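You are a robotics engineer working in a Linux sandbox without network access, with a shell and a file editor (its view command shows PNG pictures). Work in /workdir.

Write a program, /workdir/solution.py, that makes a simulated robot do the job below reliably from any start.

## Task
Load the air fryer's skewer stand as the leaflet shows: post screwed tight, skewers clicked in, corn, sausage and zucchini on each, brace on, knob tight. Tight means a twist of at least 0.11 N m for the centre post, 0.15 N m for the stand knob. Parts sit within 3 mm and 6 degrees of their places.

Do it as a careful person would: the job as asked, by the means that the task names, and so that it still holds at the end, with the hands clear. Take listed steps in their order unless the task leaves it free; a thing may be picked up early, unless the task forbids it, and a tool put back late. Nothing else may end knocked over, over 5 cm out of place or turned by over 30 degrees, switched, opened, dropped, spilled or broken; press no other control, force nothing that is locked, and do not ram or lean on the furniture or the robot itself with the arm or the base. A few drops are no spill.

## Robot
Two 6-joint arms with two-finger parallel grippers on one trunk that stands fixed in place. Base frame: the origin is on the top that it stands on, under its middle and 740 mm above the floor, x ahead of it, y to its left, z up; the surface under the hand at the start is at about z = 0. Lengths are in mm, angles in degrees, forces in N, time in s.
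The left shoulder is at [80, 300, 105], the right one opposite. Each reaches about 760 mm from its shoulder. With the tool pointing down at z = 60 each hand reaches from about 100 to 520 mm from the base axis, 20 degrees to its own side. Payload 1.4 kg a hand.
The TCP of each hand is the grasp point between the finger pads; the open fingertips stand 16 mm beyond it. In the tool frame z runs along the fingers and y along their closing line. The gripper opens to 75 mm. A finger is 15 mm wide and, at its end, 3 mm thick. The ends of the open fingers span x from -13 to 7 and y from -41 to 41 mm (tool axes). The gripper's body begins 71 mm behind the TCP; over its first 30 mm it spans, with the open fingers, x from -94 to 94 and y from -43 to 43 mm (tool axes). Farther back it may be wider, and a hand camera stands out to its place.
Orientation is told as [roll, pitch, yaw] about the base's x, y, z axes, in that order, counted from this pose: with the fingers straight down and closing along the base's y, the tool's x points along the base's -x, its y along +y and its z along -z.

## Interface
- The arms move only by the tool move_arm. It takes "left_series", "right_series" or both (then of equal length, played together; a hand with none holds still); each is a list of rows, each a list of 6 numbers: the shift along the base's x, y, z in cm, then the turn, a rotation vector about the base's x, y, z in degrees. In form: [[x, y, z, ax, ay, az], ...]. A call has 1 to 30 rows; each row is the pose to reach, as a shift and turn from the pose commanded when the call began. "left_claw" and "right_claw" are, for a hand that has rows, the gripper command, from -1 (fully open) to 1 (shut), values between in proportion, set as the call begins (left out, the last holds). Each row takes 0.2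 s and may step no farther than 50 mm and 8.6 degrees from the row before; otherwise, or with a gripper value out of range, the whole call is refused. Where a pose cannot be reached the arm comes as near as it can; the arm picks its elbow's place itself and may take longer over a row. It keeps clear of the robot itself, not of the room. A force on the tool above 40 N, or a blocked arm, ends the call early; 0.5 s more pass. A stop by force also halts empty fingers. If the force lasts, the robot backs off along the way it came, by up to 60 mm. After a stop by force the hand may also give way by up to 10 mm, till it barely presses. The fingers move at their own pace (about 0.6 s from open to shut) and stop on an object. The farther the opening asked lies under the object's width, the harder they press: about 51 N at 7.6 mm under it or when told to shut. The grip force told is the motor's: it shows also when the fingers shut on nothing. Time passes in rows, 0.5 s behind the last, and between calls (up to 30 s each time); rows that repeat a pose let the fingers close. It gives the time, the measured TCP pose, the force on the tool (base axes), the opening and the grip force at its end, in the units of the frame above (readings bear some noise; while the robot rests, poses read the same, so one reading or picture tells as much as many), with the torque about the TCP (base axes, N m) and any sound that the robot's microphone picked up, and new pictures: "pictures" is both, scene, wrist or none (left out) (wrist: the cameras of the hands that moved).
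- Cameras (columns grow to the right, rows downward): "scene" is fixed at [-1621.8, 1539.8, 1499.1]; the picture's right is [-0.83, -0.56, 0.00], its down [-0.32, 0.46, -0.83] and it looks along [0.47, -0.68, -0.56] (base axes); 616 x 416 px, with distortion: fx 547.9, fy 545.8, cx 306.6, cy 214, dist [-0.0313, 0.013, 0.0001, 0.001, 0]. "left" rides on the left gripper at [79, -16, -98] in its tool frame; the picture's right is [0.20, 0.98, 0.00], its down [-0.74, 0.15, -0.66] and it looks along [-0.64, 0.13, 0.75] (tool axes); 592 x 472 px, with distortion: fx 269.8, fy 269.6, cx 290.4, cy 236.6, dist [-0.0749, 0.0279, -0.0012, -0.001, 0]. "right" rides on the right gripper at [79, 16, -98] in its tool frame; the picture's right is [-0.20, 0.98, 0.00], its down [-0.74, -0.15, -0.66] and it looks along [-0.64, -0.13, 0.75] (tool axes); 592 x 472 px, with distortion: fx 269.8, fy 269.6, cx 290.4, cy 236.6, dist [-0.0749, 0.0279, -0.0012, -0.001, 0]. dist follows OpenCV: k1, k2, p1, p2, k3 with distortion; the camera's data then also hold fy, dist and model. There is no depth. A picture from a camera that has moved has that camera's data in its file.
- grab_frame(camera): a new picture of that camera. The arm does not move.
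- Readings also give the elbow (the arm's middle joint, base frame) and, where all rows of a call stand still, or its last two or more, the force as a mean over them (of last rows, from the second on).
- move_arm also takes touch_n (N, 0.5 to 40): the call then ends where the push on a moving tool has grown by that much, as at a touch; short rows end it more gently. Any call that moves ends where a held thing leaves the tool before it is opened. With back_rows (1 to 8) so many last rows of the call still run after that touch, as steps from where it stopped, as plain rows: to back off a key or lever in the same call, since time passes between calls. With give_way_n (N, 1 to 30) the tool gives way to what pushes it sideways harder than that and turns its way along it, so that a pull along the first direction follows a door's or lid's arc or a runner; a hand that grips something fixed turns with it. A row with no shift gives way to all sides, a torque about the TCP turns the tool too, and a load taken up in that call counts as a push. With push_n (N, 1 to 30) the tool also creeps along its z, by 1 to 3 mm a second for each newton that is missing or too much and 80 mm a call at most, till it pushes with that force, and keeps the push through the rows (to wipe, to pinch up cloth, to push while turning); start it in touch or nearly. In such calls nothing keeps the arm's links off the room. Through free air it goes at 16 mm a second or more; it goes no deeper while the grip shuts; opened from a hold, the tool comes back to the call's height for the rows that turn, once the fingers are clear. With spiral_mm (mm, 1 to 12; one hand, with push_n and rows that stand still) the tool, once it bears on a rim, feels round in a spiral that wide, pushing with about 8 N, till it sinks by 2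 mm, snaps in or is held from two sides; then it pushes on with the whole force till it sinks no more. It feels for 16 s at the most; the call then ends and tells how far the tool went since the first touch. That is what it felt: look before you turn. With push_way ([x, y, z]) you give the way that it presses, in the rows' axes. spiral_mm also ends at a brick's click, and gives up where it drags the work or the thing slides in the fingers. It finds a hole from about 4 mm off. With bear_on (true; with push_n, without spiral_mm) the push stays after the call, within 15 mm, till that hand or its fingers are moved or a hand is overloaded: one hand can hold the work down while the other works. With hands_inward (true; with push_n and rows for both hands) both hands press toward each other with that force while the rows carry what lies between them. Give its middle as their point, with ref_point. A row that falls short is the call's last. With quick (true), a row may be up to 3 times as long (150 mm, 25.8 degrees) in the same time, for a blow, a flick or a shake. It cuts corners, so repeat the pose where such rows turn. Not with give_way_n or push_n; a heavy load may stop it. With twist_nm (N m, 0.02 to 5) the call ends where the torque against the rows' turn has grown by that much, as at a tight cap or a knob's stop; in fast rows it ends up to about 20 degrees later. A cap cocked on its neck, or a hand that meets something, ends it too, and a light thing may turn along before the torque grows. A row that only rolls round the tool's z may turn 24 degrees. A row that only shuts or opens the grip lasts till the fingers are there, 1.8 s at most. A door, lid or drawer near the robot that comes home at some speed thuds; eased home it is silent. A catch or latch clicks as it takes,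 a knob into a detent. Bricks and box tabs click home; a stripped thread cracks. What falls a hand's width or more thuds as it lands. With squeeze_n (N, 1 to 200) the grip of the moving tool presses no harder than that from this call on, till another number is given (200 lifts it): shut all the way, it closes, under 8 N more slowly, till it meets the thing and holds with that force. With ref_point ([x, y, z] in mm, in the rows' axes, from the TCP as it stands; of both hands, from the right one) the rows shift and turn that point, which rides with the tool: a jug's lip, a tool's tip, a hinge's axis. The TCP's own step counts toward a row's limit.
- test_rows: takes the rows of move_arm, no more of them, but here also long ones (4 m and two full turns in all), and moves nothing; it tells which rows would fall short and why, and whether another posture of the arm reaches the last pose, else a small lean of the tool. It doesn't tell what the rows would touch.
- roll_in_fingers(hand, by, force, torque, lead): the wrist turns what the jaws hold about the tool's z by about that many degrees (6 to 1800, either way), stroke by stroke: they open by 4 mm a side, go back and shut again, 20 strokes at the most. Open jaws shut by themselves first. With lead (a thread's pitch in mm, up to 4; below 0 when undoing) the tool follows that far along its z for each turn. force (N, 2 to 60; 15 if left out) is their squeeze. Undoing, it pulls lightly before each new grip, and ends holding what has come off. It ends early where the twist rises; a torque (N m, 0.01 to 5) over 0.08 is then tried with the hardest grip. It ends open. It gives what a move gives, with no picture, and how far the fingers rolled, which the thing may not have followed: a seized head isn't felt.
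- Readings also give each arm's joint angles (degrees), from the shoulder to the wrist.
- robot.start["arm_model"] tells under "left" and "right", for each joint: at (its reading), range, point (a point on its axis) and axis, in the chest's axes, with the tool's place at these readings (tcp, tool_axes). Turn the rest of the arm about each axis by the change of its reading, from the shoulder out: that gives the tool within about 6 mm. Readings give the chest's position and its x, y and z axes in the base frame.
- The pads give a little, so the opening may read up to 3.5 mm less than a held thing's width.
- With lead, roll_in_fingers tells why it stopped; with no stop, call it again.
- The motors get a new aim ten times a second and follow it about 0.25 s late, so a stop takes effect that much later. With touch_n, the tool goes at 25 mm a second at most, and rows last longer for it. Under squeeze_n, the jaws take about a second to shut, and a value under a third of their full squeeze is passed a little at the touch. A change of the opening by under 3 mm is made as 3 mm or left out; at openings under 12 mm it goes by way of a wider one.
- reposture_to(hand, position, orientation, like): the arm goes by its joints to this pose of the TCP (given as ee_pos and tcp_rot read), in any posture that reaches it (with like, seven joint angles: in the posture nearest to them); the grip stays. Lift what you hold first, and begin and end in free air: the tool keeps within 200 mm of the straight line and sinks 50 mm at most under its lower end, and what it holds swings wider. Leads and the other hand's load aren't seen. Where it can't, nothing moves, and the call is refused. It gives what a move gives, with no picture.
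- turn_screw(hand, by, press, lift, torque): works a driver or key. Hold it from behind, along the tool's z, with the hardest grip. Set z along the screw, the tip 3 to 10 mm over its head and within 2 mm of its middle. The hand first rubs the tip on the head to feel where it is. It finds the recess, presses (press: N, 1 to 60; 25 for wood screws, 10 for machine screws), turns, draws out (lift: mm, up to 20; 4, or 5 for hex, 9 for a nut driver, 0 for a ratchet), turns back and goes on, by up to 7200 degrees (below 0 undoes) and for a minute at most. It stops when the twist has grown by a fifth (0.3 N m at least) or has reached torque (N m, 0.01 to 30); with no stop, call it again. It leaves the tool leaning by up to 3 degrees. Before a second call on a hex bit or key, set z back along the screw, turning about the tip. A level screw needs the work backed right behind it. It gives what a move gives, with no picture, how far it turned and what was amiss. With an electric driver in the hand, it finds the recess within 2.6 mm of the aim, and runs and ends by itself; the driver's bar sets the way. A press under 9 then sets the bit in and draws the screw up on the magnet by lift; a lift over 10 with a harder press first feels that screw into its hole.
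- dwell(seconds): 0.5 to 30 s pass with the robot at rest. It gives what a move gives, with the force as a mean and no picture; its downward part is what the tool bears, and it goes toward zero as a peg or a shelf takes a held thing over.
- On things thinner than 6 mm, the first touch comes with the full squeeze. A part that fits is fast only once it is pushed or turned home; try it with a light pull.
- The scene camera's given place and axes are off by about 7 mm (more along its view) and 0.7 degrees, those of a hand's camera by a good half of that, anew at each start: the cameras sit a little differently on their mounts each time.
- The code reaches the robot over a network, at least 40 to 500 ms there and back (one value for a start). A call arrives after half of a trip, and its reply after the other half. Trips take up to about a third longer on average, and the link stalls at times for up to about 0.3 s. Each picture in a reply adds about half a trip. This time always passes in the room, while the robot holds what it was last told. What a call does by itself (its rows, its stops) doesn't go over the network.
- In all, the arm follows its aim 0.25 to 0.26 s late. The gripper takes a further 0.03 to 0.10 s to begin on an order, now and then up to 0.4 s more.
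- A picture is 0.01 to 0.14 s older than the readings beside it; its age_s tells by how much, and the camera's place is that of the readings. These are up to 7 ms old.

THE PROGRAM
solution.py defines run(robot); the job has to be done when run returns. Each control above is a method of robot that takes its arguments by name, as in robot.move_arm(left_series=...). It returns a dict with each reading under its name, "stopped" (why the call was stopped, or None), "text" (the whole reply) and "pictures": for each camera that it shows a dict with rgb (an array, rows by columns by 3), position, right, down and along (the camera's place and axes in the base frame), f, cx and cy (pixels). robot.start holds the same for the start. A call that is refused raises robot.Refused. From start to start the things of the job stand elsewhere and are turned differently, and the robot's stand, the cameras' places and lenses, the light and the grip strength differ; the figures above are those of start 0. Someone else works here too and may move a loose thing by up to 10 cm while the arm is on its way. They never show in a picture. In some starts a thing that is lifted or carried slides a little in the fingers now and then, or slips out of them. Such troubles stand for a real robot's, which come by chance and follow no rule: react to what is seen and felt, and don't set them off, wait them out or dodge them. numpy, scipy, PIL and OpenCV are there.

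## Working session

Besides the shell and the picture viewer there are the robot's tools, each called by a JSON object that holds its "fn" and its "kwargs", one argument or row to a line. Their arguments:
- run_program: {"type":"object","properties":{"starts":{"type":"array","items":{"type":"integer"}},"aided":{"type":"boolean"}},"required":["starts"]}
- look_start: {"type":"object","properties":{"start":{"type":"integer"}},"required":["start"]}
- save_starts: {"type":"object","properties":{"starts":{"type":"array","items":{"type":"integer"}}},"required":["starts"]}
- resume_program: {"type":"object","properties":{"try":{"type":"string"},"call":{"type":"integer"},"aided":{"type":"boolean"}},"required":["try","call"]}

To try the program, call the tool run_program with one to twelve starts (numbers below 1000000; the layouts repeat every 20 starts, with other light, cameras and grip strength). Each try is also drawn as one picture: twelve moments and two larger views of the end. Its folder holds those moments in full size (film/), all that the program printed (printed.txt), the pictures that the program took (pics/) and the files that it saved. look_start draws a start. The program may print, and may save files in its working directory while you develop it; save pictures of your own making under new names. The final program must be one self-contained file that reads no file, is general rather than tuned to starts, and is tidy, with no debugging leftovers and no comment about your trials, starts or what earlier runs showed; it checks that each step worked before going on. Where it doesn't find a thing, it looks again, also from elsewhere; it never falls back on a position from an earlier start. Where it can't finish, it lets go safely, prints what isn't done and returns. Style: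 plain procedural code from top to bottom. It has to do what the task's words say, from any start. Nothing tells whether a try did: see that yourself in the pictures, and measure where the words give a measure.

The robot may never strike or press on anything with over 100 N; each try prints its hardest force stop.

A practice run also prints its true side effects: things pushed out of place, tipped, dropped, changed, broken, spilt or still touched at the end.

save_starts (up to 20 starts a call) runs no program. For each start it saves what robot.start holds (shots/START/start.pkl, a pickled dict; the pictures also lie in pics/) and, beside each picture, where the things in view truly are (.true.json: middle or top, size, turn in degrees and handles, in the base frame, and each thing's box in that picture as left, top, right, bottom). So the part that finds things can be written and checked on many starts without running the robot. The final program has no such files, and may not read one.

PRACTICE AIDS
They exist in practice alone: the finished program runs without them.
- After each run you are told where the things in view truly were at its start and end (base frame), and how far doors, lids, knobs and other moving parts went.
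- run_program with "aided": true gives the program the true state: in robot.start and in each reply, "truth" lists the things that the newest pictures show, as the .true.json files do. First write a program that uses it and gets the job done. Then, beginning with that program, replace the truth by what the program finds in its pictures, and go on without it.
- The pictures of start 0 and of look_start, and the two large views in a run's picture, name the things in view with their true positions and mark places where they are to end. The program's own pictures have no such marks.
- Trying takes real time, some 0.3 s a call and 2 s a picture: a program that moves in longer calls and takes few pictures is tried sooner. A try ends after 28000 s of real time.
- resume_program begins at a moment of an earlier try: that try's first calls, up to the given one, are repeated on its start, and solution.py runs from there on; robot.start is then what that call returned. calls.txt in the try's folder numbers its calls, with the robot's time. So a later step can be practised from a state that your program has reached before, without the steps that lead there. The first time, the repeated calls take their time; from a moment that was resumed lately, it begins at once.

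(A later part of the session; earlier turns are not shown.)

{"fn": "run_program", "kwargs": {
  "starts": [100,101,102,103,104,105,106,107,108,109,110,111],
  "aided": true
}}

```text
start 100: the simulator could not run this start; take another

start 101: the simulator could not run this start; take another

start 102: the simulator could not run this start; take another

start 103: the simulator could not run this start; take another

start 104: the program ran to its end; ended at 931 s after 365 calls; force stops 1, the hardest at 54 N; side effects: sk post is still touched; picture: runs/021_start104/film.png
truly, at the start (base frame, mm): drip dish middle [323.0, 1.0, 9.0], turned -89.0 degrees; corn wheel middle [182.0, -127.0, 9.0], turned -27.0 degrees; corn wheel middle [294.0, -402.0, 9.0], turned -135.0 degrees; corn wheel middle [436.0, -385.0, 15.0], turned 150.0 degrees; sausage piece middle [220.0, -406.0, 9.0], turned -31.0 degrees; sausage piece middle [327.0, -188.0, 19.0], turned 53.0 degrees; sausage piece middle [400.0, -311.0, 19.0], turned 24.0 degrees; zucchini round middle [255.0, -261.0, 19.0], turned -70.0 degrees; zucchini round middle [327.0, -331.0, 19.0], turned 113.0 degrees; zucchini round middle [409.0, -176.0, 19.0], turned -171.0 degrees; three-armed brace middle [272.0, 281.0, 16.0], turned -173.0 degrees; centre post middle [370.0, 159.0, 66.0], turned -90.0 degrees; skewer middle [370.0, 291.0, 61.0], turned -90.0 degrees; skewer middle [370.0, 247.0, 61.0], turned -90.0 degrees; skewer middle [370.0, 203.0, 61.0], turned -90.0 degrees; vegetable board middle [325.0, -260.0, 5.0], turned -90.0 degrees
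truly, at the end (base frame, mm): drip dish middle [323.0, 1.0, 9.0], turned -89.0 degrees; corn wheel middle [182.0, -127.0, 9.0], turned -27.0 degrees; corn wheel middle [294.0, -402.0, 9.0], turned -135.0 degrees; corn wheel middle [436.0, -385.0, 15.0], turned 150.0 degrees; sausage piece middle [220.0, -406.0, 9.0], turned -31.0 degrees; sausage piece middle [327.0, -188.0, 19.0], turned 53.0 degrees; sausage piece middle [400.0, -311.0, 19.0], turned 24.0 degrees; zucchini round middle [255.0, -261.0, 19.0], turned -70.0 degrees; zucchini round middle [327.0, -331.0, 19.0], turned 113.0 degrees; zucchini round middle [409.0, -176.0, 19.0], turned -171.0 degrees; three-armed brace middle [272.0, 281.0, 16.0], turned -173.0 degrees; centre post middle [323.0, 1.0, 61.0], turned -60.0 degrees; skewer middle [375.0, 2.0, 56.0], turned -168.0 degrees; skewer middle [296.0, 46.0, 56.0], turned 29.0 degrees; stand knob middle [285.0, 163.0, 19.0], turned 90.0 degrees; skewer board middle [320.0, 225.0, 12.0], turned -90.0 degrees
[730 c271] skewer: the skewer is not home
[913 c352] skewer: move_arm was refused: row 1 steps farther than a row can; nothing moved
[916 c353] skewer: move_arm was refused: row 1 steps farther than a row can; nothing moved
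[920 c354] skewer: move_arm was refused: row 1 steps farther than a row can; nothing moved
[923 c355] skewer: move_arm was refused: row 1 steps farther than a row can; nothing moved
[927 c356] skewer: move_arm was refused: row 1 steps farther than a row can; nothing moved
[930 c357] skewer: move_arm was refused: row 1 steps farther than a row can; nothing moved
[930 c357] Stopped: the skewer could not be mounted. Not mounted: skewer, skewer, corn, corn, corn, sausage, sausage, sausage, zucchini, zucchini, zucchini, brace, knob.

start 105: the simulator could not run this start; take another

start 106: the program ran to its end; ended at 1212 s after 482 calls; force stops 0; side effects: none; picture: runs/021_start106/film.png
truly, at the start (base frame, mm): drip dish middle [248.0, -114.0, 9.0], turned -90.0 degrees; corn wheel middle [319.0, -411.0, 19.0], turned -89.0 degrees; corn wheel middle [364.0, -496.0, 14.0], turned 126.0 degrees; sausage piece middle [161.0, -487.0, 9.0], turned 44.0 degrees; sausage piece middle [277.0, -288.0, 19.0], turned 53.0 degrees; sausage piece middle [395.0, -381.0, 15.0], turned 27.0 degrees; zucchini round middle [344.0, -289.0, 19.0], turned 172.0 degrees; three-armed brace middle [243.0, 155.0, 16.0], turned -90.0 degrees; centre post middle [320.0, 59.0, 66.0], turned -90.0 degrees; skewer middle [320.0, 103.0, 61.0], turned -90.0 degrees; stand knob middle [235.0, 63.0, 19.0], turned 90.0 degrees; vegetable board middle [275.0, -360.0, 5.0], turned -90.0 degrees; skewer board middle [270.0, 125.0, 12.0], turned -90.0 degrees; skewer stand leaflet middle [530.0, -101.0, 133.0], turned -89.0 degrees
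truly, at the end (base frame, mm): drip dish middle [248.0, -114.0, 9.0], turned -90.0 degrees; corn wheel middle [319.0, -411.0, 19.0], turned -89.0 degrees; corn wheel middle [364.0, -496.0, 14.0], turned 126.0 degrees; sausage piece middle [161.0, -487.0, 9.0], turned 44.0 degrees; sausage piece middle [277.0, -288.0, 19.0], turned 53.0 degrees; sausage piece middle [395.0, -381.0, 15.0], turned 27.0 degrees; zucchini round middle [205.0, -361.0, 19.0], turned -70.0 degrees; zucchini round middle [232.0, -485.0, 16.0], turned 78.0 degrees; zucchini round middle [344.0, -289.0, 19.0], turned 172.0 degrees; three-armed brace middle [243.0, 155.0, 16.0], turned -90.0 degrees; centre post middle [273.0, 105.0, 21.0], turned 12.0 degrees; skewer middle [320.0, 191.0, 61.0], turned -90.0 degrees; skewer middle [320.0, 147.0, 61.0], turned -90.0 degrees; skewer middle [320.0, 103.0, 61.0], turned -90.0 degrees; stand knob middle [235.0, 63.0, 19.0], turned 90.0 degrees; vegetable board middle [275.0, -360.0, 5.0], turned -90.0 degrees
[354 c150] post: the post did not go in
[377 c159] post: there is no room to seat the post
[541 c230] post: no post is to be seen
[694 c291] post: no post is to be seen
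[857 c354] post: no post is to be seen
[1025 c417] post: no post is to be seen
[1186 c480] post: no post is to be seen
[1186 c480] Stopped: the post could not be mounted. Not mounted: post, skewer, skewer, skewer, corn, corn, corn, sausage, sausage, sausage, zucchini, zucchini, zucchini, brace, knob.

start 107: the program ran to its end; ended at 1586 s after 639 calls; force stops 0; side effects: none; picture: runs/021_start107/film.png
truly, at the start (base frame, mm): drip dish middle [324.0, -15.0, 9.0], turned -98.0 degrees; corn wheel middle [329.0, -338.0, 19.0], turned -31.0 degrees; corn wheel middle [320.0, -414.0, 9.0], turned 160.0 degrees; sausage piece middle [327.0, -188.0, 19.0], turned 53.0 degrees; sausage piece middle [403.0, -251.0, 19.0], turned -43.0 degrees; zucchini round middle [434.0, -411.0, 9.0], turned -44.0 degrees; zucchini round middle [408.0, -182.0, 19.0], turned -23.0 degrees; three-armed brace middle [271.0, 294.0, 16.0], turned 31.0 degrees; centre post middle [370.0, 159.0, 66.0], turned -90.0 degrees; skewer middle [370.0, 291.0, 61.0], turned -90.0 degrees; skewer middle [370.0, 247.0, 61.0], turned -90.0 degrees; skewer middle [370.0, 203.0, 61.0], turned -90.0 degrees; stand knob middle [285.0, 163.0, 19.0], turned 90.0 degrees; vegetable board middle [325.0, -260.0, 5.0], turned -90.0 degrees; skewer board middle [320.0, 225.0, 12.0], turned -90.0 degrees; skewer stand leaflet middle [582.0, 83.0, 133.0], turned -99.0 degrees
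truly, at the end (base frame, mm): drip dish middle [324.0, -16.0, 9.0], turned -98.0 degrees; corn wheel middle [258.0, -189.0, 19.0], turned -84.0 degrees; corn wheel middle [329.0, -338.0, 19.0], turned -31.0 degrees; corn wheel middle [320.0, -414.0, 9.0], turned 160.0 degrees; sausage piece middle [327.0, -188.0, 19.0], turned 53.0 degrees; zucchini round middle [255.0, -261.0, 19.0], turned -70.0 degrees; zucchini round middle [434.0, -411.0, 9.0], turned -44.0 degrees; zucchini round middle [408.0, -182.0, 19.0], turned -23.0 degrees; three-armed brace middle [271.0, 294.0, 16.0], turned 31.0 degrees; centre post middle [324.0, -16.0, 61.0], turned -56.0 degrees; skewer middle [301.0, 299.0, 15.0], turned 16.0 degrees; stand knob middle [285.0, 163.0, 19.0], turned 90.0 degrees; vegetable board middle [325.0, -260.0, 5.0], turned -90.0 degrees; skewer board middle [320.0, 225.0, 12.0], turned -90.0 degrees
[752 c298] skewer: the skewer did not go in
[777 c308] skewer: there is no room to seat the skewer
[958 c382] skewer: no hand can get to the skewer
[1110 c446] skewer: no hand can get to the skewer
[1270 c510] skewer: no hand can get to the skewer
[1426 c574] skewer: no hand can get to the skewer
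[1584 c638] skewer: no hand can get to the skewer
[1584 c638] Stopped: the skewer could not be mounted. Not mounted: skewer, corn, corn, corn, sausage, sausage, sausage, zucchini, zucchini, zucchini, brace, knob.

start 108: the simulator could not run this start; take another

start 109: the program ran to its end; ended at 2031 s after 780 calls; force stops 0; side effects: none; picture: runs/021_start109/film.png
truly, at the start (base frame, mm): drip dish middle [320.0, -10.0, 9.0], turned -90.0 degrees; corn wheel middle [258.0, -189.0, 19.0], turned -84.0 degrees; corn wheel middle [295.0, -421.0, 9.0], turned -97.0 degrees; corn wheel middle [328.0, -265.0, 19.0], turned -89.0 degrees; sausage piece middle [327.0, -188.0, 19.0], turned 53.0 degrees; sausage piece middle [393.0, -261.0, 19.0], turned -93.0 degrees; zucchini round middle [399.0, -201.0, 19.0], turned -47.0 degrees; zucchini round middle [396.0, -134.0, 15.0], turned -174.0 degrees; three-armed brace middle [254.0, 306.0, 16.0], turned 69.0 degrees; centre post middle [370.0, 159.0, 66.0], turned -90.0 degrees; skewer middle [370.0, 291.0, 61.0], turned -90.0 degrees; skewer middle [370.0, 247.0, 61.0], turned -90.0 degrees; skewer middle [370.0, 203.0, 61.0], turned -90.0 degrees; stand knob middle [423.0, 127.0, 15.0], turned 4.0 degrees; vegetable board middle [325.0, -260.0, 5.0], turned -90.0 degrees; skewer board middle [320.0, 225.0, 12.0], turned -90.0 degrees
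truly, at the end (base frame, mm): drip dish middle [321.0, -10.0, 9.0], turned -90.0 degrees; corn wheel middle [296.0, -55.0, 39.0], turned -65.0 degrees; corn wheel middle [373.0, -10.0, 39.0], turned -90.0 degrees; sausage piece middle [294.0, -55.0, 57.0], turned 40.0 degrees; sausage piece middle [373.0, -9.0, 57.0], turned 61.0 degrees; zucchini round middle [295.0, 36.0, 75.0], turned -9.0 degrees; zucchini round middle [374.0, -10.0, 75.0], turned -8.0 degrees; zucchini round middle [296.0, -55.0, 75.0], turned -177.0 degrees; three-armed brace middle [334.0, -10.0, 96.0], turned -90.0 degrees; centre post middle [321.0, -10.0, 61.0], turned -59.0 degrees; skewer middle [295.0, -55.0, 56.0], turned -169.0 degrees; skewer middle [295.0, 35.0, 56.0], turned 148.0 degrees; skewer middle [373.0, -10.0, 56.0], turned -49.0 degrees; stand knob middle [321.0, -10.0, 111.0], turned -8.0 degrees; vegetable board middle [325.0, -260.0, 5.0], turned -90.0 degrees; skewer board middle [319.0, 225.0, 12.0], turned -90.0 degrees
[1237 c483] sausage: the sausage is not home
[2021 c776] The skewer stand is loaded.

start 110: the simulator could not run this start; take another

start 111: the program ran to its end; ended at 1914 s after 748 calls; force stops 0; side effects: none; picture: runs/021_start111/film.png
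truly, at the start (base frame, mm): drip dish middle [258.0, -12.0, 9.0], turned -93.0 degrees; corn wheel middle [208.0, -189.0, 19.0], turned -84.0 degrees; corn wheel middle [321.0, -305.0, 19.0], turned 138.0 degrees; corn wheel middle [398.0, -292.0, 15.0], turned -90.0 degrees; sausage piece middle [277.0, -188.0, 19.0], turned 53.0 degrees; zucchini round middle [338.0, -417.0, 9.0], turned -174.0 degrees; zucchini round middle [344.0, -149.0, 19.0], turned 10.0 degrees; three-armed brace middle [230.0, 266.0, 16.0], turned -173.0 degrees; centre post middle [320.0, 159.0, 66.0], turned -90.0 degrees; skewer middle [320.0, 291.0, 61.0], turned -90.0 degrees; skewer middle [320.0, 247.0, 61.0], turned -90.0 degrees; skewer middle [320.0, 203.0, 61.0], turned -90.0 degrees; vegetable board middle [275.0, -260.0, 5.0], turned -90.0 degrees; skewer board middle [270.0, 225.0, 12.0], turned -90.0 degrees; skewer stand leaflet middle [515.0, -15.0, 133.0], turned -88.0 degrees; basil plant middle [575.0, -611.0, 125.0], turned -90.0 degrees
truly, at the end (base frame, mm): drip dish middle [258.0, -12.0, 9.0], turned -93.0 degrees; corn wheel middle [235.0, 36.0, 39.0], turned -10.0 degrees; corn wheel middle [310.0, -14.0, 39.0], turned 173.0 degrees; corn wheel middle [229.0, -55.0, 39.0], turned 24.0 degrees; sausage piece middle [311.0, -14.0, 57.0], turned -78.0 degrees; sausage piece middle [235.0, 36.0, 57.0], turned 122.0 degrees; sausage piece middle [231.0, -55.0, 57.0], turned 20.0 degrees; zucchini round middle [230.0, -54.0, 75.0], turned 5.0 degrees; zucchini round middle [310.0, -14.0, 75.0], turned -69.0 degrees; zucchini round middle [234.0, 36.0, 75.0], turned 55.0 degrees; three-armed brace middle [251.0, -22.0, 96.0], turned 146.0 degrees; centre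 post middle [258.0, -12.0, 61.0], turned -65.0 degrees; skewer middle [230.0, -55.0, 56.0], turned -175.0 degrees; skewer middle [235.0, 35.0, 56.0], turned 137.0 degrees; stand knob middle [258.0, -12.0, 111.0], turned 126.0 degrees; vegetable board middle [275.0, -260.0, 5.0], turned -90.0 degrees
[1906 c745] The skewer stand is loaded.
```

```bash
cd /workdir/runs; ls -d 021*; for s in 104 106 107; do echo == $s; grep -v -E "found|not allowed|CHECK|stand dish|SURVEY|turn False|more " 021_start$s/log.txt | sed -E 's/dq \[[^]]*\] //; s/T \[[^]]*\]//' | cut -c1-190 | head -60; done
```

```text
021_start100
021_start101
021_start102
021_start103
021_start104
021_start105
021_start106
021_start107
021_start108
021_start109
021_start110
021_start111
== 104
[252 c120] real 1013
[301 c126] plan left post 14.7 tilt 10 of 92
[301 c127] seen post 0.63 0.36 [369.73 154.71  13.54] lean 0.1 h -0.0 | true [370. 155.  66.] z 13.0 tilt 0 yaw -90.0
[315 c132] gripped F [-2.4, 1.1, -0.5]  w 20.7 g 56.3
[328 c139] held post 0.63 [317.03  -1.05  38.3 ] lean 0.4 h 29.4 | true [317.  -1.  92.] z 39.0 tilt 0 yaw -60.0
[328 c139] offset [-2.06  1.62 30.31  0.33 -0.01 -0.47] change [ 0.48  0.18 -0.05  0.44  0.07 -0.03]
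[342 c144] held post 0.63 [318.47  -1.28  23.49] lean 0.5 h 29.8 | true [318.  -1.  77.] z 24.0 tilt 0 yaw -60.0
[342 c144] offset [-1.17  0.93 15.43  0.27  0.36 -0.23] change [-0.17  0.05 -0.17 -0.09 -0.34 -0.11]
[360 c148] enter [ 1.13 -0.85  4.57 -0.28 -0.23 -0.03] F [1.1, -1.7, 0.9]  w 20.7 g 56.2
[366 c150] strokes 60.0 -100.0
[540 c196]   !! move_arm stopped in row 12 (left hand): the torque grew by the amount asked; the commanded pose is now the measured one {'stopped in row 12 (left hand)': 'the torque grew by 
[540 c196] turn True 1373 -0.19 [-1.4   1.17  3.75 -0.32  0.23 -5.1 ] F [2.6, -1.4, 0.7]  w 20.7 g 55.7
[555 c207] inspect post 0.62 0.27 -0.58 [319.9   -2.9    7.59] lean 0.2 h 29.7 | true [320.  -2.  61.] z 8.0 tilt 0 yaw -60.0
[555 c207] real 1308
[567 c210] plan left skewer 14.7 tilt 10 of 322
[567 c211] seen skewer 0.55 0.48 [372.43 291.08  13.06] lean 0.2 h -0.0 | true [373. 287.  61.] z 13.0 tilt 0 yaw -90.0
[582 c216] gripped F [-1.0, -0.4, -0.3]  w 2.6 g 55.9
[599 c223] held skewer 0.65 [370.7    1.87  37.67] lean 0.9 h -79.7 | true [372.   2.  85.] z 37.0 tilt 0 yaw -168.0
[599 c223] offset [-4.71 -0.06 29.17 -0.21  0.81  0.54] change [-1.37 -0.45  1.59 -0.02 -0.1  -0.12]
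[612 c228] held skewer 0.69 [372.06  -2.93  23.67] lean 0.3 h -80.3 | true [371.  -4.  71.] z 23.0 tilt 0 yaw -169.0
[612 c228] offset [ 1.35 -1.32 15.04 -0.17  0.14 -0.24] change [-0.42  1.88 -0.44 -0.02 -0.   -0.2 ]
[629 c232] enter [ 1.07 -0.73  2.98  0.06 -0.2  -0.36] F [-2.6, 2.2, -0.2]  w 2.6 g 55.8
[631 c233] push 8 [-0.37 -0.6  -0.35 -0.31  0.   -0.28] F [-1.2, 0.9, 6.1]  w 2.6 g 56.0
[633 c234] push 14 [-0.45 -1.49 -1.36 -0.31  0.   -0.38] F [0.9, -0.6, 12.6]  w 2.6 g 56.3
[635 c235]   !! move_arm None {'heard': 'snap'} []
[635 c235] push 20 [-0.61 -0.79 -2.93 -0.1   0.07 -0.14] F [0.5, 0.3, 17.8]  w 2.6 g 56.3
[644 c239] inspect skewer 0.75 0.44 -1.22 [372.72  -1.05   6.76] lean 0.1 h -80.2 | true [372.  -2.  56.] z 8.0 tilt 0 yaw -168.0
[644 c239] real 1402
[660 c244] plan left skewer 13.5 tilt 0 of 246
[660 c245] seen skewer 0.61 0.48 [370.48 201.1   13.1 ] lean 0.1 h -0.0 | true [371. 199.  61.] z 13.0 tilt 0 yaw -90.0
[678 c251] gripped F [-0.7, -0.7, 0.1]  w 2.6 g 55.7
[694 c258] held skewer 0.54 [295.13  45.57  39.29] lean 1.1 h 119.8 | true [297.  46.  86.] z 38.0 tilt 1 yaw 29.0
[694 c258] offset [ 1.24 -2.69 30.94  0.14 -1.   -0.04] change [ 1.34  0.67  1.34 -0.08  0.11 -0.05]
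[707 c263] held skewer 0.59 [293.87  44.42  24.51] lean 0.3 h 119.9 | true [294.  44.  73.] z 24.0 tilt 0 yaw 29.0
[707 c263] offset [ 0.45  0.69 16.38  0.06 -0.04 -0.13] change [-1.15 -0.72 -0.53 -0.1  -0.02 -0.21]
[717 c265] enter [-0.55  1.13  2.92  0.34  0.42 -0.13] F [0.3, 2.1, -0.7]  w 2.6 g 55.9
[719 c266] push 8 [ 0.46 -0.44 -0.11 -0.04  0.25 -0.12] F [-1.1, 1.3, 8.9]  w 2.6 g 55.9
[721 c267]   !! move_arm None {'heard': 'snap'} []
[721 c267] push 14 [ 1.41 -0.02 -1.61 -0.08 -0.02 -0.12] F [1.0, 0.3, 12.0]  w 2.6 g 56.1
[730 c271] inspect skewer 0.78 0.38 3.72 [293.52  43.87  12.01] lean 0.4 h 120.0 | true [294.  44.  56.] z 8.0 tilt 0 yaw 29.0
[730 c271] PRINT skewer: the skewer is not home
[762 c285] inspect skewer 0.82 0.49 -0.56 [294.62  42.84   6.8 ] lean 0.3 h -0.3 | true [294.  44.  56.] z 8.0 tilt 0 yaw 29.0
[860 c334] real 1598
[883 c338] plan left skewer 13.2 tilt 20 of 105
[883 c339] seen skewer 0.68 0.5 [295.07  42.41   7.19] lean 0.0 h -0.2 | true [293.  44.  56.] z 8.0 tilt 0 yaw 29.0
[898 c344] gripped F [-0.2, -0.1, 1.0]  w 2.6 g 55.8
[900 c345] push 8 [-0.59  0.84 -1.62  0.1   0.03  0.13] F [0.5, -0.4, 5.0]  w 2.6 g 55.9
[902 c346] push 14 [-1.77  1.31 -2.28  0.45  0.41 -0.16] F [-0.8, 1.6, 11.5]  w 2.6 g 56.1
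[904 c347] push 20 [-1.9   2.49 -3.19  0.52  0.49 -0.16] F [-0.1, 0.1, 18.9]  w 2.6 g 56.2
[906 c348] push 25 [-4.48  4.45 -5.75  0.93  0.93 -0.25] F [-0.7, 0.1, 21.7]  w 2.6 g 55.5
[908 c349] push 30 [-5.27  6.21 -9.21  1.61  1.39 -0.18] F [-1.3, 1.8, 25.0]  w 2.6 g 56.0
[910 c350] push 34 [-5.71  6.16 -9.7   1.4   1.3  -0.22] F [0.3, 1.5, 27.3]  w 2.6 g 56.0
[911 c351] push 38 [ -6.31   6.47 -10.01   1.67   1.32  -0.15] F [0.8, -1.3, 32.4]  w 2.6 g 56.1
[913 c352]   !! move_arm stopped in row 1 (left hand): the force on the tool passed its limit at 54 N (the readings are from after the stop); the commanded pose is now the measured one {'sto
[913 c352] PRINT skewer: move_arm was refused: row 1 steps farther than a row can; nothing moved
[916 c353] PRINT skewer: move_arm was refused: row 1 steps farther than a row can; nothing moved
[920 c354] PRINT skewer: move_arm was refused: row 1 steps farther than a row can; nothing moved
[923 c355] PRINT skewer: move_arm was refused: row 1 steps farther than a row can; nothing moved
[927 c356] PRINT skewer: move_arm was refused: row 1 steps farther than a row can; nothing moved
[930 c357] PRINT skewer: move_arm was refused: row 1 steps farther than a row can; nothing moved
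== 106
[247 c123] real 1043
[292 c128] plan left post 13.9 tilt 20 of 68
[292 c129] seen post 0.54 0.29 [326.12  53.91  13.46] lean 0.2 h 0.0 | true [327.  53.  66.] z 13.0 tilt 0 yaw -90.0
[303 c133] gripped F [-1.2, 0.9, -0.5]  w 20.8 g 52.9
[315 c140] held post 0.53 [ 251.25 -113.97   39.99] lean 0.7 h 28.6 | true [ 250. -114.   92.] z 39.0 tilt 1 yaw -62.0
[315 c140] offset [ 1.08  3.06 31.73 -0.3  -0.59 -0.47] change [-1.09  0.52  1.37  0.25  1.09 -0.46]
[329 c145] held post 0.63 [ 249.22 -116.21   24.15] lean 3.2 h 29.1 | true [ 250. -118.   76.] z 23.0 tilt 1 yaw -61.0
[329 c145] offset [-2.81  2.24 15.99  2.49  1.95 -0.12] change [ 0.69  0.55  0.25  0.07 -3.03 -0.23]
[347 c149] enter [-0.08 -2.4  10.2  -1.06  0.09 -0.11] F [0.4, -1.1, 2.3]  w 20.6 g 51.8
[354 c150] felt [-1.32 -6.68 10.88 -1.94  0.15  0.15] F [1.7, -4.0, 3.2]  w 20.6 g 52.1
[354 c150] PRINT post: the post did not go in
[377 c159] real 1170
[377 c159] PRINT post: there is no room to seat the post
[430 c178] inspect post 0.3 0.05 -0.42 [ 252.39 -116.66    5.61] lean 0.5 h -1.1 | true [281. 100.  21.] z 5.0 tilt 88 yaw 12.0
[541 c230] real 1319
[541 c230] PRINT post: no post is to be seen
[592 c241] inspect post 0.31 0.04 -0.59 [ 251.66 -116.44    5.72] lean 0.4 h -0.8 | true [282. 101.  21.] z 5.0 tilt 88 yaw 12.0
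[694 c291] real 1448
[694 c291] PRINT post: no post is to be seen
[745 c302] inspect post 0.35 0.04 -0.81 [ 251.26 -117.72    5.49] lean 0.3 h -1.1 | true [282. 102.  21.] z 5.0 tilt 88 yaw 12.0
[857 c354] real 1588
[857 c354] PRINT post: no post is to be seen
[908 c365] inspect post 0.3 0.03 -3.61 [ 249.28 -117.54    4.14] lean 0.2 h -1.2 | true [282. 101.  21.] z 5.0 tilt 88 yaw 12.0
[1025 c417] real 1717
[1025 c417] PRINT post: no post is to be seen
[1074 c428] inspect post 0.29 0.03 -0.88 [ 254.84 -115.91    5.28] lean 0.3 h -1.1 | true [280. 101.  21.] z 5.0 tilt 88 yaw 12.0
[1186 c480] real 1840
[1186 c480] PRINT post: no post is to be seen
[1186 c480] PRINT Stopped: the post could not be mounted. Not mounted: post, skewer, skewer, skewer, corn, corn, corn, sausage, sausage, sausage, zucchini, zucchini, zucchini, brace, knob.
[1211 c482] real 1853
== 107
[215 c118] real 1025
[262 c124] plan left post 14.7 tilt 10 of 95
[262 c125] seen post 0.66 0.4 [372.99 161.54  12.99] lean 0.2 h 0.0 | true [371. 162.  66.] z 13.0 tilt 0 yaw -90.0
[272 c129] gripped F [1.7, 0.0, 1.0]  w 20.7 g 49.9
[285 c136] held post 0.66 [327.52 -10.31  38.37] lean 0.1 h 33.1 | true [327. -11.  92.] z 39.0 tilt 0 yaw -56.0
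[285 c136] offset [ 0.08  2.45 30.69 -0.05 -0.02 -0.38] change [ 0.14  0.21  0.43  0.23  0.18 -0.28]
[298 c141] held post 0.57 [329.89 -11.29  24.05] lean 1.2 h 33.6 | true [328. -13.  76.] z 23.0 tilt 0 yaw -56.0
[298 c141] offset [ 0.61  0.72 16.05 -0.38 -1.18  0.08] change [-2.25  0.49  1.36  0.2   1.19 -0.04]
[310 c146] held post 0.63 [329.97 -13.28  22.61] lean 0.9 h 33.7 | true [330. -14.  76.] z 23.0 tilt 1 yaw -55.0
[310 c146] offset [ 0.17 -0.93 14.62  0.13  0.76  0.26] change [ 1.12 -0.48 -1.31 -0.34 -0.7   0.2 ]
[328 c150] enter [-0.52 -0.19  4.68 -0.22 -0.12 -0.31] F [-1.3, 2.6, -3.0]  w 20.7 g 49.4
[333 c152] strokes 50.0 -110.0
[505 c198]   !! move_arm stopped in row 10 (left hand): the torque grew by the amount asked; the commanded pose is now the measured one {'stopped in row 10 (left hand)': 'the torque grew by 
[505 c198] turn True 1384 -0.1 [-2.28  2.31  3.58 -0.13  0.26 -4.74] F [0.3, -1.3, -0.9]  w 20.9 g 50.4
[519 c209] inspect post 0.67 0.29 -0.9 [329.77 -12.83   6.45] lean 0.2 h 33.4 | true [329. -14.  61.] z 8.0 tilt 0 yaw -56.0
[519 c209] real 1336
[530 c212] plan left skewer 14.7 tilt 10 of 326
[530 c213] seen skewer 0.63 0.49 [372.92 207.59  13.17] lean 0.0 h -0.0 | true [370. 206.  61.] z 13.0 tilt 0 yaw -90.0
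[540 c217] gripped F [-0.8, -0.8, 0.1]  w 2.8 g 49.9
[552 c224] held skewer 0.64 [381.5  -18.32  41.37] lean 0.7 h 3.2 | true [383. -18.  89.] z 41.0 tilt 1 yaw -87.0
[552 c224] offset [ 1.58  0.95 33.42 -0.71  0.13 -0.25] change [-0.08 -1.73 -0.02 -0.18 -0.1  -0.08]
[561 c228] held skewer 0.65 [380.62 -18.97  23.59] lean 0.1 h 3.8 | true [380. -20.  72.] z 24.0 tilt 0 yaw -87.0
[561 c228] offset [-0.52  0.07 15.23  0.06 -0.11  0.33] change [-0.34  0.78 -0.77  0.18 -0.13 -0.05]
[578 c232] enter [ 0.34  0.67  1.46 -0.15 -0.16 -0.09] F [1.6, -1.7, 0.2]  w 2.8 g 49.7
[580 c233] push 8 [-0.65  0.66 -0.26  0.   -0.03 -0.09] F [0.9, -1.6, 7.0]  w 2.8 g 49.9
[582 c234]   !! move_arm None {'heard': 'snap'} []
[582 c234] push 14 [-1.56  0.24 -2.28  0.   -0.03 -0.29] F [-3.5, 3.4, 10.3]  w 2.8 g 50.2
[590 c238] inspect skewer 0.72 0.42 0.35 [380.78 -18.4    7.79] lean 0.1 h 3.4 | true [380. -19.  56.] z 8.0 tilt 0 yaw -88.0
[590 c238] real 1414
[606 c243] plan left skewer 13.5 tilt 20 of 254
[606 c244] seen skewer 0.65 0.51 [371.61 295.37  13.31] lean 0.1 h -0.0 | true [368. 294.  61.] z 13.0 tilt 0 yaw -90.0
[624 c250] gripped F [1.0, 0.9, 0.7]  w 3.0 g 49.8
[640 c257] held skewer 0.63 [309.69  34.37  43.12] lean 0.7 h 23.0 | true [309.  35.  92.] z 43.0 tilt 1 yaw -66.0
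[640 c257] offset [ 0.98 -0.09 35.41 -0.51 -0.23 -0.2 ] change [-0.48 -0.26  0.33  0.07 -0.1   0.08]
[649 c261] held skewer 0.67 [308.35  33.65  23.32] lean 0.3 h 23.5 | true [308.  34.  72.] z 24.0 tilt 0 yaw -66.0
[649 c261] offset [-0.96 -0.52 15.4  -0.03  0.06  0.16] change [ 0.05  0.71 -0.18 -0.05 -0.04 -0.1 ]
[659 c263] enter [-0.75 -0.26  2.51 -0.06 -0.15 -0.47] F [-2.6, 3.8, -1.0]  w 3.0 g 49.8
[661 c264] push 8 [-0.67  0.87 -0.08  0.06 -0.21 -0.13] F [0.3, 0.3, 7.4]  w 3.0 g 50.2
[663 c265] push 14 [-1.1   1.71 -0.69  0.25 -0.13 -0.43] F [-1.0, 0.0, 10.8]  w 3.0 g 50.4
[664 c266]   !! move_arm None {'heard': 'snap'} []
[664 c266] push 20 [-1.94  3.17 -2.62  0.72  0.03 -0.32] F [-0.6, 1.7, 18.0]  w 3.0 g 50.0
[673 c270] inspect skewer 0.7 0.52 2.33 [307.18  34.95  10.1 ] lean 0.3 h 23.2 | true [308.  35.  56.] z 8.0 tilt 0 yaw -65.0
[673 c270] real 1497
[687 c275] plan left skewer 14.8 tilt 10 of 166
[687 c276] seen skewer 0.6 0.51 [372.51 251.64  13.39] lean 0.1 h -0.0 | true [369. 250.  61.] z 13.0 tilt 0 yaw -90.0
[701 c281] gripped F [1.0, 0.4, -0.7]  w 2.8 g 49.7
[715 c288] held skewer 0.64 [297.86 -53.26  45.5 ] lean 0.6 h -76.3 | true [300. -53.  93.] z 45.0 tilt 1 yaw -166.0
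[715 c288] offset [-1.71  1.99 37.65  0.53 -0.45  0.52] change [-0.34 -0.62  1.13  0.26  0.12 -0.03]
[728 c293] held skewer 0.61 [296.51 -55.08  25.61] lean 0.3 h -76.9 | true [297. -57.  74.] z 26.0 tilt 0 yaw -167.0
[728 c293] offset [ 0.47 -1.43 17.58 -0.   -0.09 -0.36] change [ 1.06  1.52 -0.5  -0.04  0.05 -0.28]
[745 c297] enter [ 2.13  0.4   9.94  0.14 -0.93 -0.22] F [-0.2, 2.2, 1.5]  w 2.8 g 49.3
[752 c298] felt [ 2.67  1.69 10.22  0.67 -0.83  0.27] F [2.8, -6.2, 4.8]  w 2.8 g 50.1
[752 c298] PRINT skewer: the skewer did not go in
[777 c308] real 1615
[777 c308] PRINT skewer: there is no room to seat the skewer
[823 c326] inspect skewer 0.41 -0.02 -5.41 [296.72 -54.38   2.09] lean 0.1 h -7.0 | true [308.  35.  56.] z 8.0 tilt 0 yaw -65.0
[931 c377] real 1746
[958 c382] PRINT skewer: no hand can get to the skewer
[977 c390] inspect skewer 0.46 -0.02 -5.28 [296.52 -54.4    2.31] lean 0.1 h -7.0 | true [308.  35.  56.] z 8.0 tilt 0 yaw -65.0
[1086 c441] real 1859
```

```bash
cd /workdir/runs; for s in 100 101 102 103 105 108 110; do echo == $s; ls 021_start$s 2>/dev/null | head -5; tail -3 021_start$s/log.txt 2>/dev/null | cut -c1-200; done; grep real 021_start109/log.txt | tail -1; du -sh 021*; df -h /workdir; free -g
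```

```text
== 100
log.txt
pics
printed.txt
solution.py
== 101
log.txt
pics
printed.txt
solution.py
== 102
log.txt
pics
printed.txt
solution.py
== 103
log.txt
pics
printed.txt
solution.py
== 105
log.txt
pics
printed.txt
solution.py
[166 c85] found skewer 0.17 [ 307.43 -636.51   10.33] 108
[166 c85] found skewer 0.2 [255.94 427.03  12.42] 102
[166 c85] found skewer 0.13 [ 293.08 -634.85    5.81] 107
== 108
log.txt
pics
printed.txt
solution.py
== 110
log.txt
pics
printed.txt
solution.py
[161 c88] found corn 0.77 [ 323. -370.    9.] 0
[161 c88] found corn 0.77 [ 378. -181.   19.] 0
[161 c88] found corn 0.77 [ 209. -137.   19.] 0
[2030 c780] real 3491
9.3M	021_start100
7.8M	021_start101
8.6M	021_start102
12M	021_start103
120M	021_start104
12M	021_start105
187M	021_start106
222M	021_start107
13M	021_start108
225M	021_start109
11M	021_start110
203M	021_start111
Filesystem      Size  Used Avail Use% Mounted on
/dev/vda        252G  4.3G   77G   6% /
               total        used        free      shared  buff/cache   available
Mem:               3           0           3           0           0           3
Swap:              0           0           0
```

```bash
cd /workdir; dmesg 2>/dev/null | tail -5; cat dev/v4.py; cat dev/moved.py; python3 dev/moved.py runs/021_start104 runs/021_start106 runs/021_start107 runs/021_start109 runs/021_start111 | cut -c1-200 | head -20; cat /sys/fs/cgroup/memory.max /sys/fs/cgroup/memory.events 2>/dev/null
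```

```text
exec(open('/workdir/dev/lib.py').read())
LOG=[]
def log(*a): LOG.append(a)
verbose='-v' in sys.argv
for s in [int(a) for a in sys.argv[1:] if a!='-v']:
    V=load(RUNS[s]);T=truths(V);S=[v for v in V if v.tag=='scan'];t0=time.time();LOG.clear()
    job.plinths = [grid(40, 100, 0, step=20) + arm.points[0] * [1, 1, 0] for arm in job.arms]
    read_table(S,None,None);out=[];errs=[]
    for t in T:
        if t.kind not in COUNTS: continue
        c=t.centre-(turn([0,0,t.yaw])@[13,0,0] if t.kind=='brace' else 0)
        C=[(np.linalg.norm((carry(o.pose,[0,0,SHAPES[o.kind].height/2])-c)[:2]),o) for o in known(t.kind)]
        if not C or min(C,key=lambda x:x[0])[0]>24: out.append(f'MISS {t.kind} {t.centre.round()}');continue
        d,o=min(C,key=lambda x:x[0]);dz=(carry(o.pose,[0,0,SHAPES[o.kind].height/2])-c)[2];errs.append([d,dz])
        if abs(lean(o.pose)-t.tilt)>4 or abs(dz)>4: out.append(f'{t.kind} lean {lean(o.pose):.0f}/{t.tilt} dz {dz:.0f}')
    acc=[o for o in job.things if o.kind in COUNTS];rej=[a for a in LOG if not any(np.linalg.norm(a[3]-middle_of(o)[:3,3])<10 for o in known(a[1]))]
    seats=[round(float(locate_in_seat(S,k,frame(p+8*UP),job.things).score),2) for k,p in (('post',np.zeros(3)),('skewer',SPOKES[0]),('skewer',SPOKES[1]))]
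    print(s,round(time.time()-t0),'n',len(acc),'min',[(o.kind,round(float(o.score),2)) for o in sorted(acc,key=lambda o:o.score)[:3]],'rej',[(a[1],float(a[2]),a[4]) for a in sorted(rej,key=lambda a:-a[2])[:2]],np.abs(errs).max(0).round(1),seats,out,flush=True)
    if verbose:
        for a in LOG: print('  ',*a)
import sys,pickle,glob,os,numpy as np
N={'skewer':3,'corn wheel':3,'sausage piece':3,'zucchini round':3}
for d in sys.argv[1:]:
    D=pickle.load(open(d+'/views.pkl','rb'));seen={}
    for v in [dict(truth=D['start']['truth'],call=0,things=[])]+D['views']:
        dish=[t['centre'] for t in v['truth'] or [] if t['name']=='drip dish']
        if dish: seen['dish']=np.array(dish[0])
        held=[k for k,p,m,h in v['things'] if h]
        for t in v['truth'] or []:
            c=np.array(t['centre'])
            if t['name']!='drip dish' and (np.linalg.norm((c-seen.get('dish',0))[:2])<75 and c[2]>30 or held and c[2]>25 and 'skewer' not in t['name'] and 'post' not in t['name']): continue
            L=seen.setdefault(t['name'],[])
            if not any(np.linalg.norm(np.array(o[1])-c)<4 for o in L): L.append((v['call'],t['centre'],t['tilt']))
    print(d,{n:L[N.get(n,1):] for n,L in seen.items() if n!='dish' and len(L)>N.get(n,1)})
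runs/021_start104 {}
runs/021_start106 {'centre post': [(159, [231.0, 417.0, 238.0], 12), (174, [273.0, 105.0, 21.0], 88)]}
runs/021_start107 {'skewer': [(308, [223.0, 414.0, 263.0], 20), (323, [301.0, 299.0, 15.0], 97)]}
runs/021_start109 {}
runs/021_start111 {}
```

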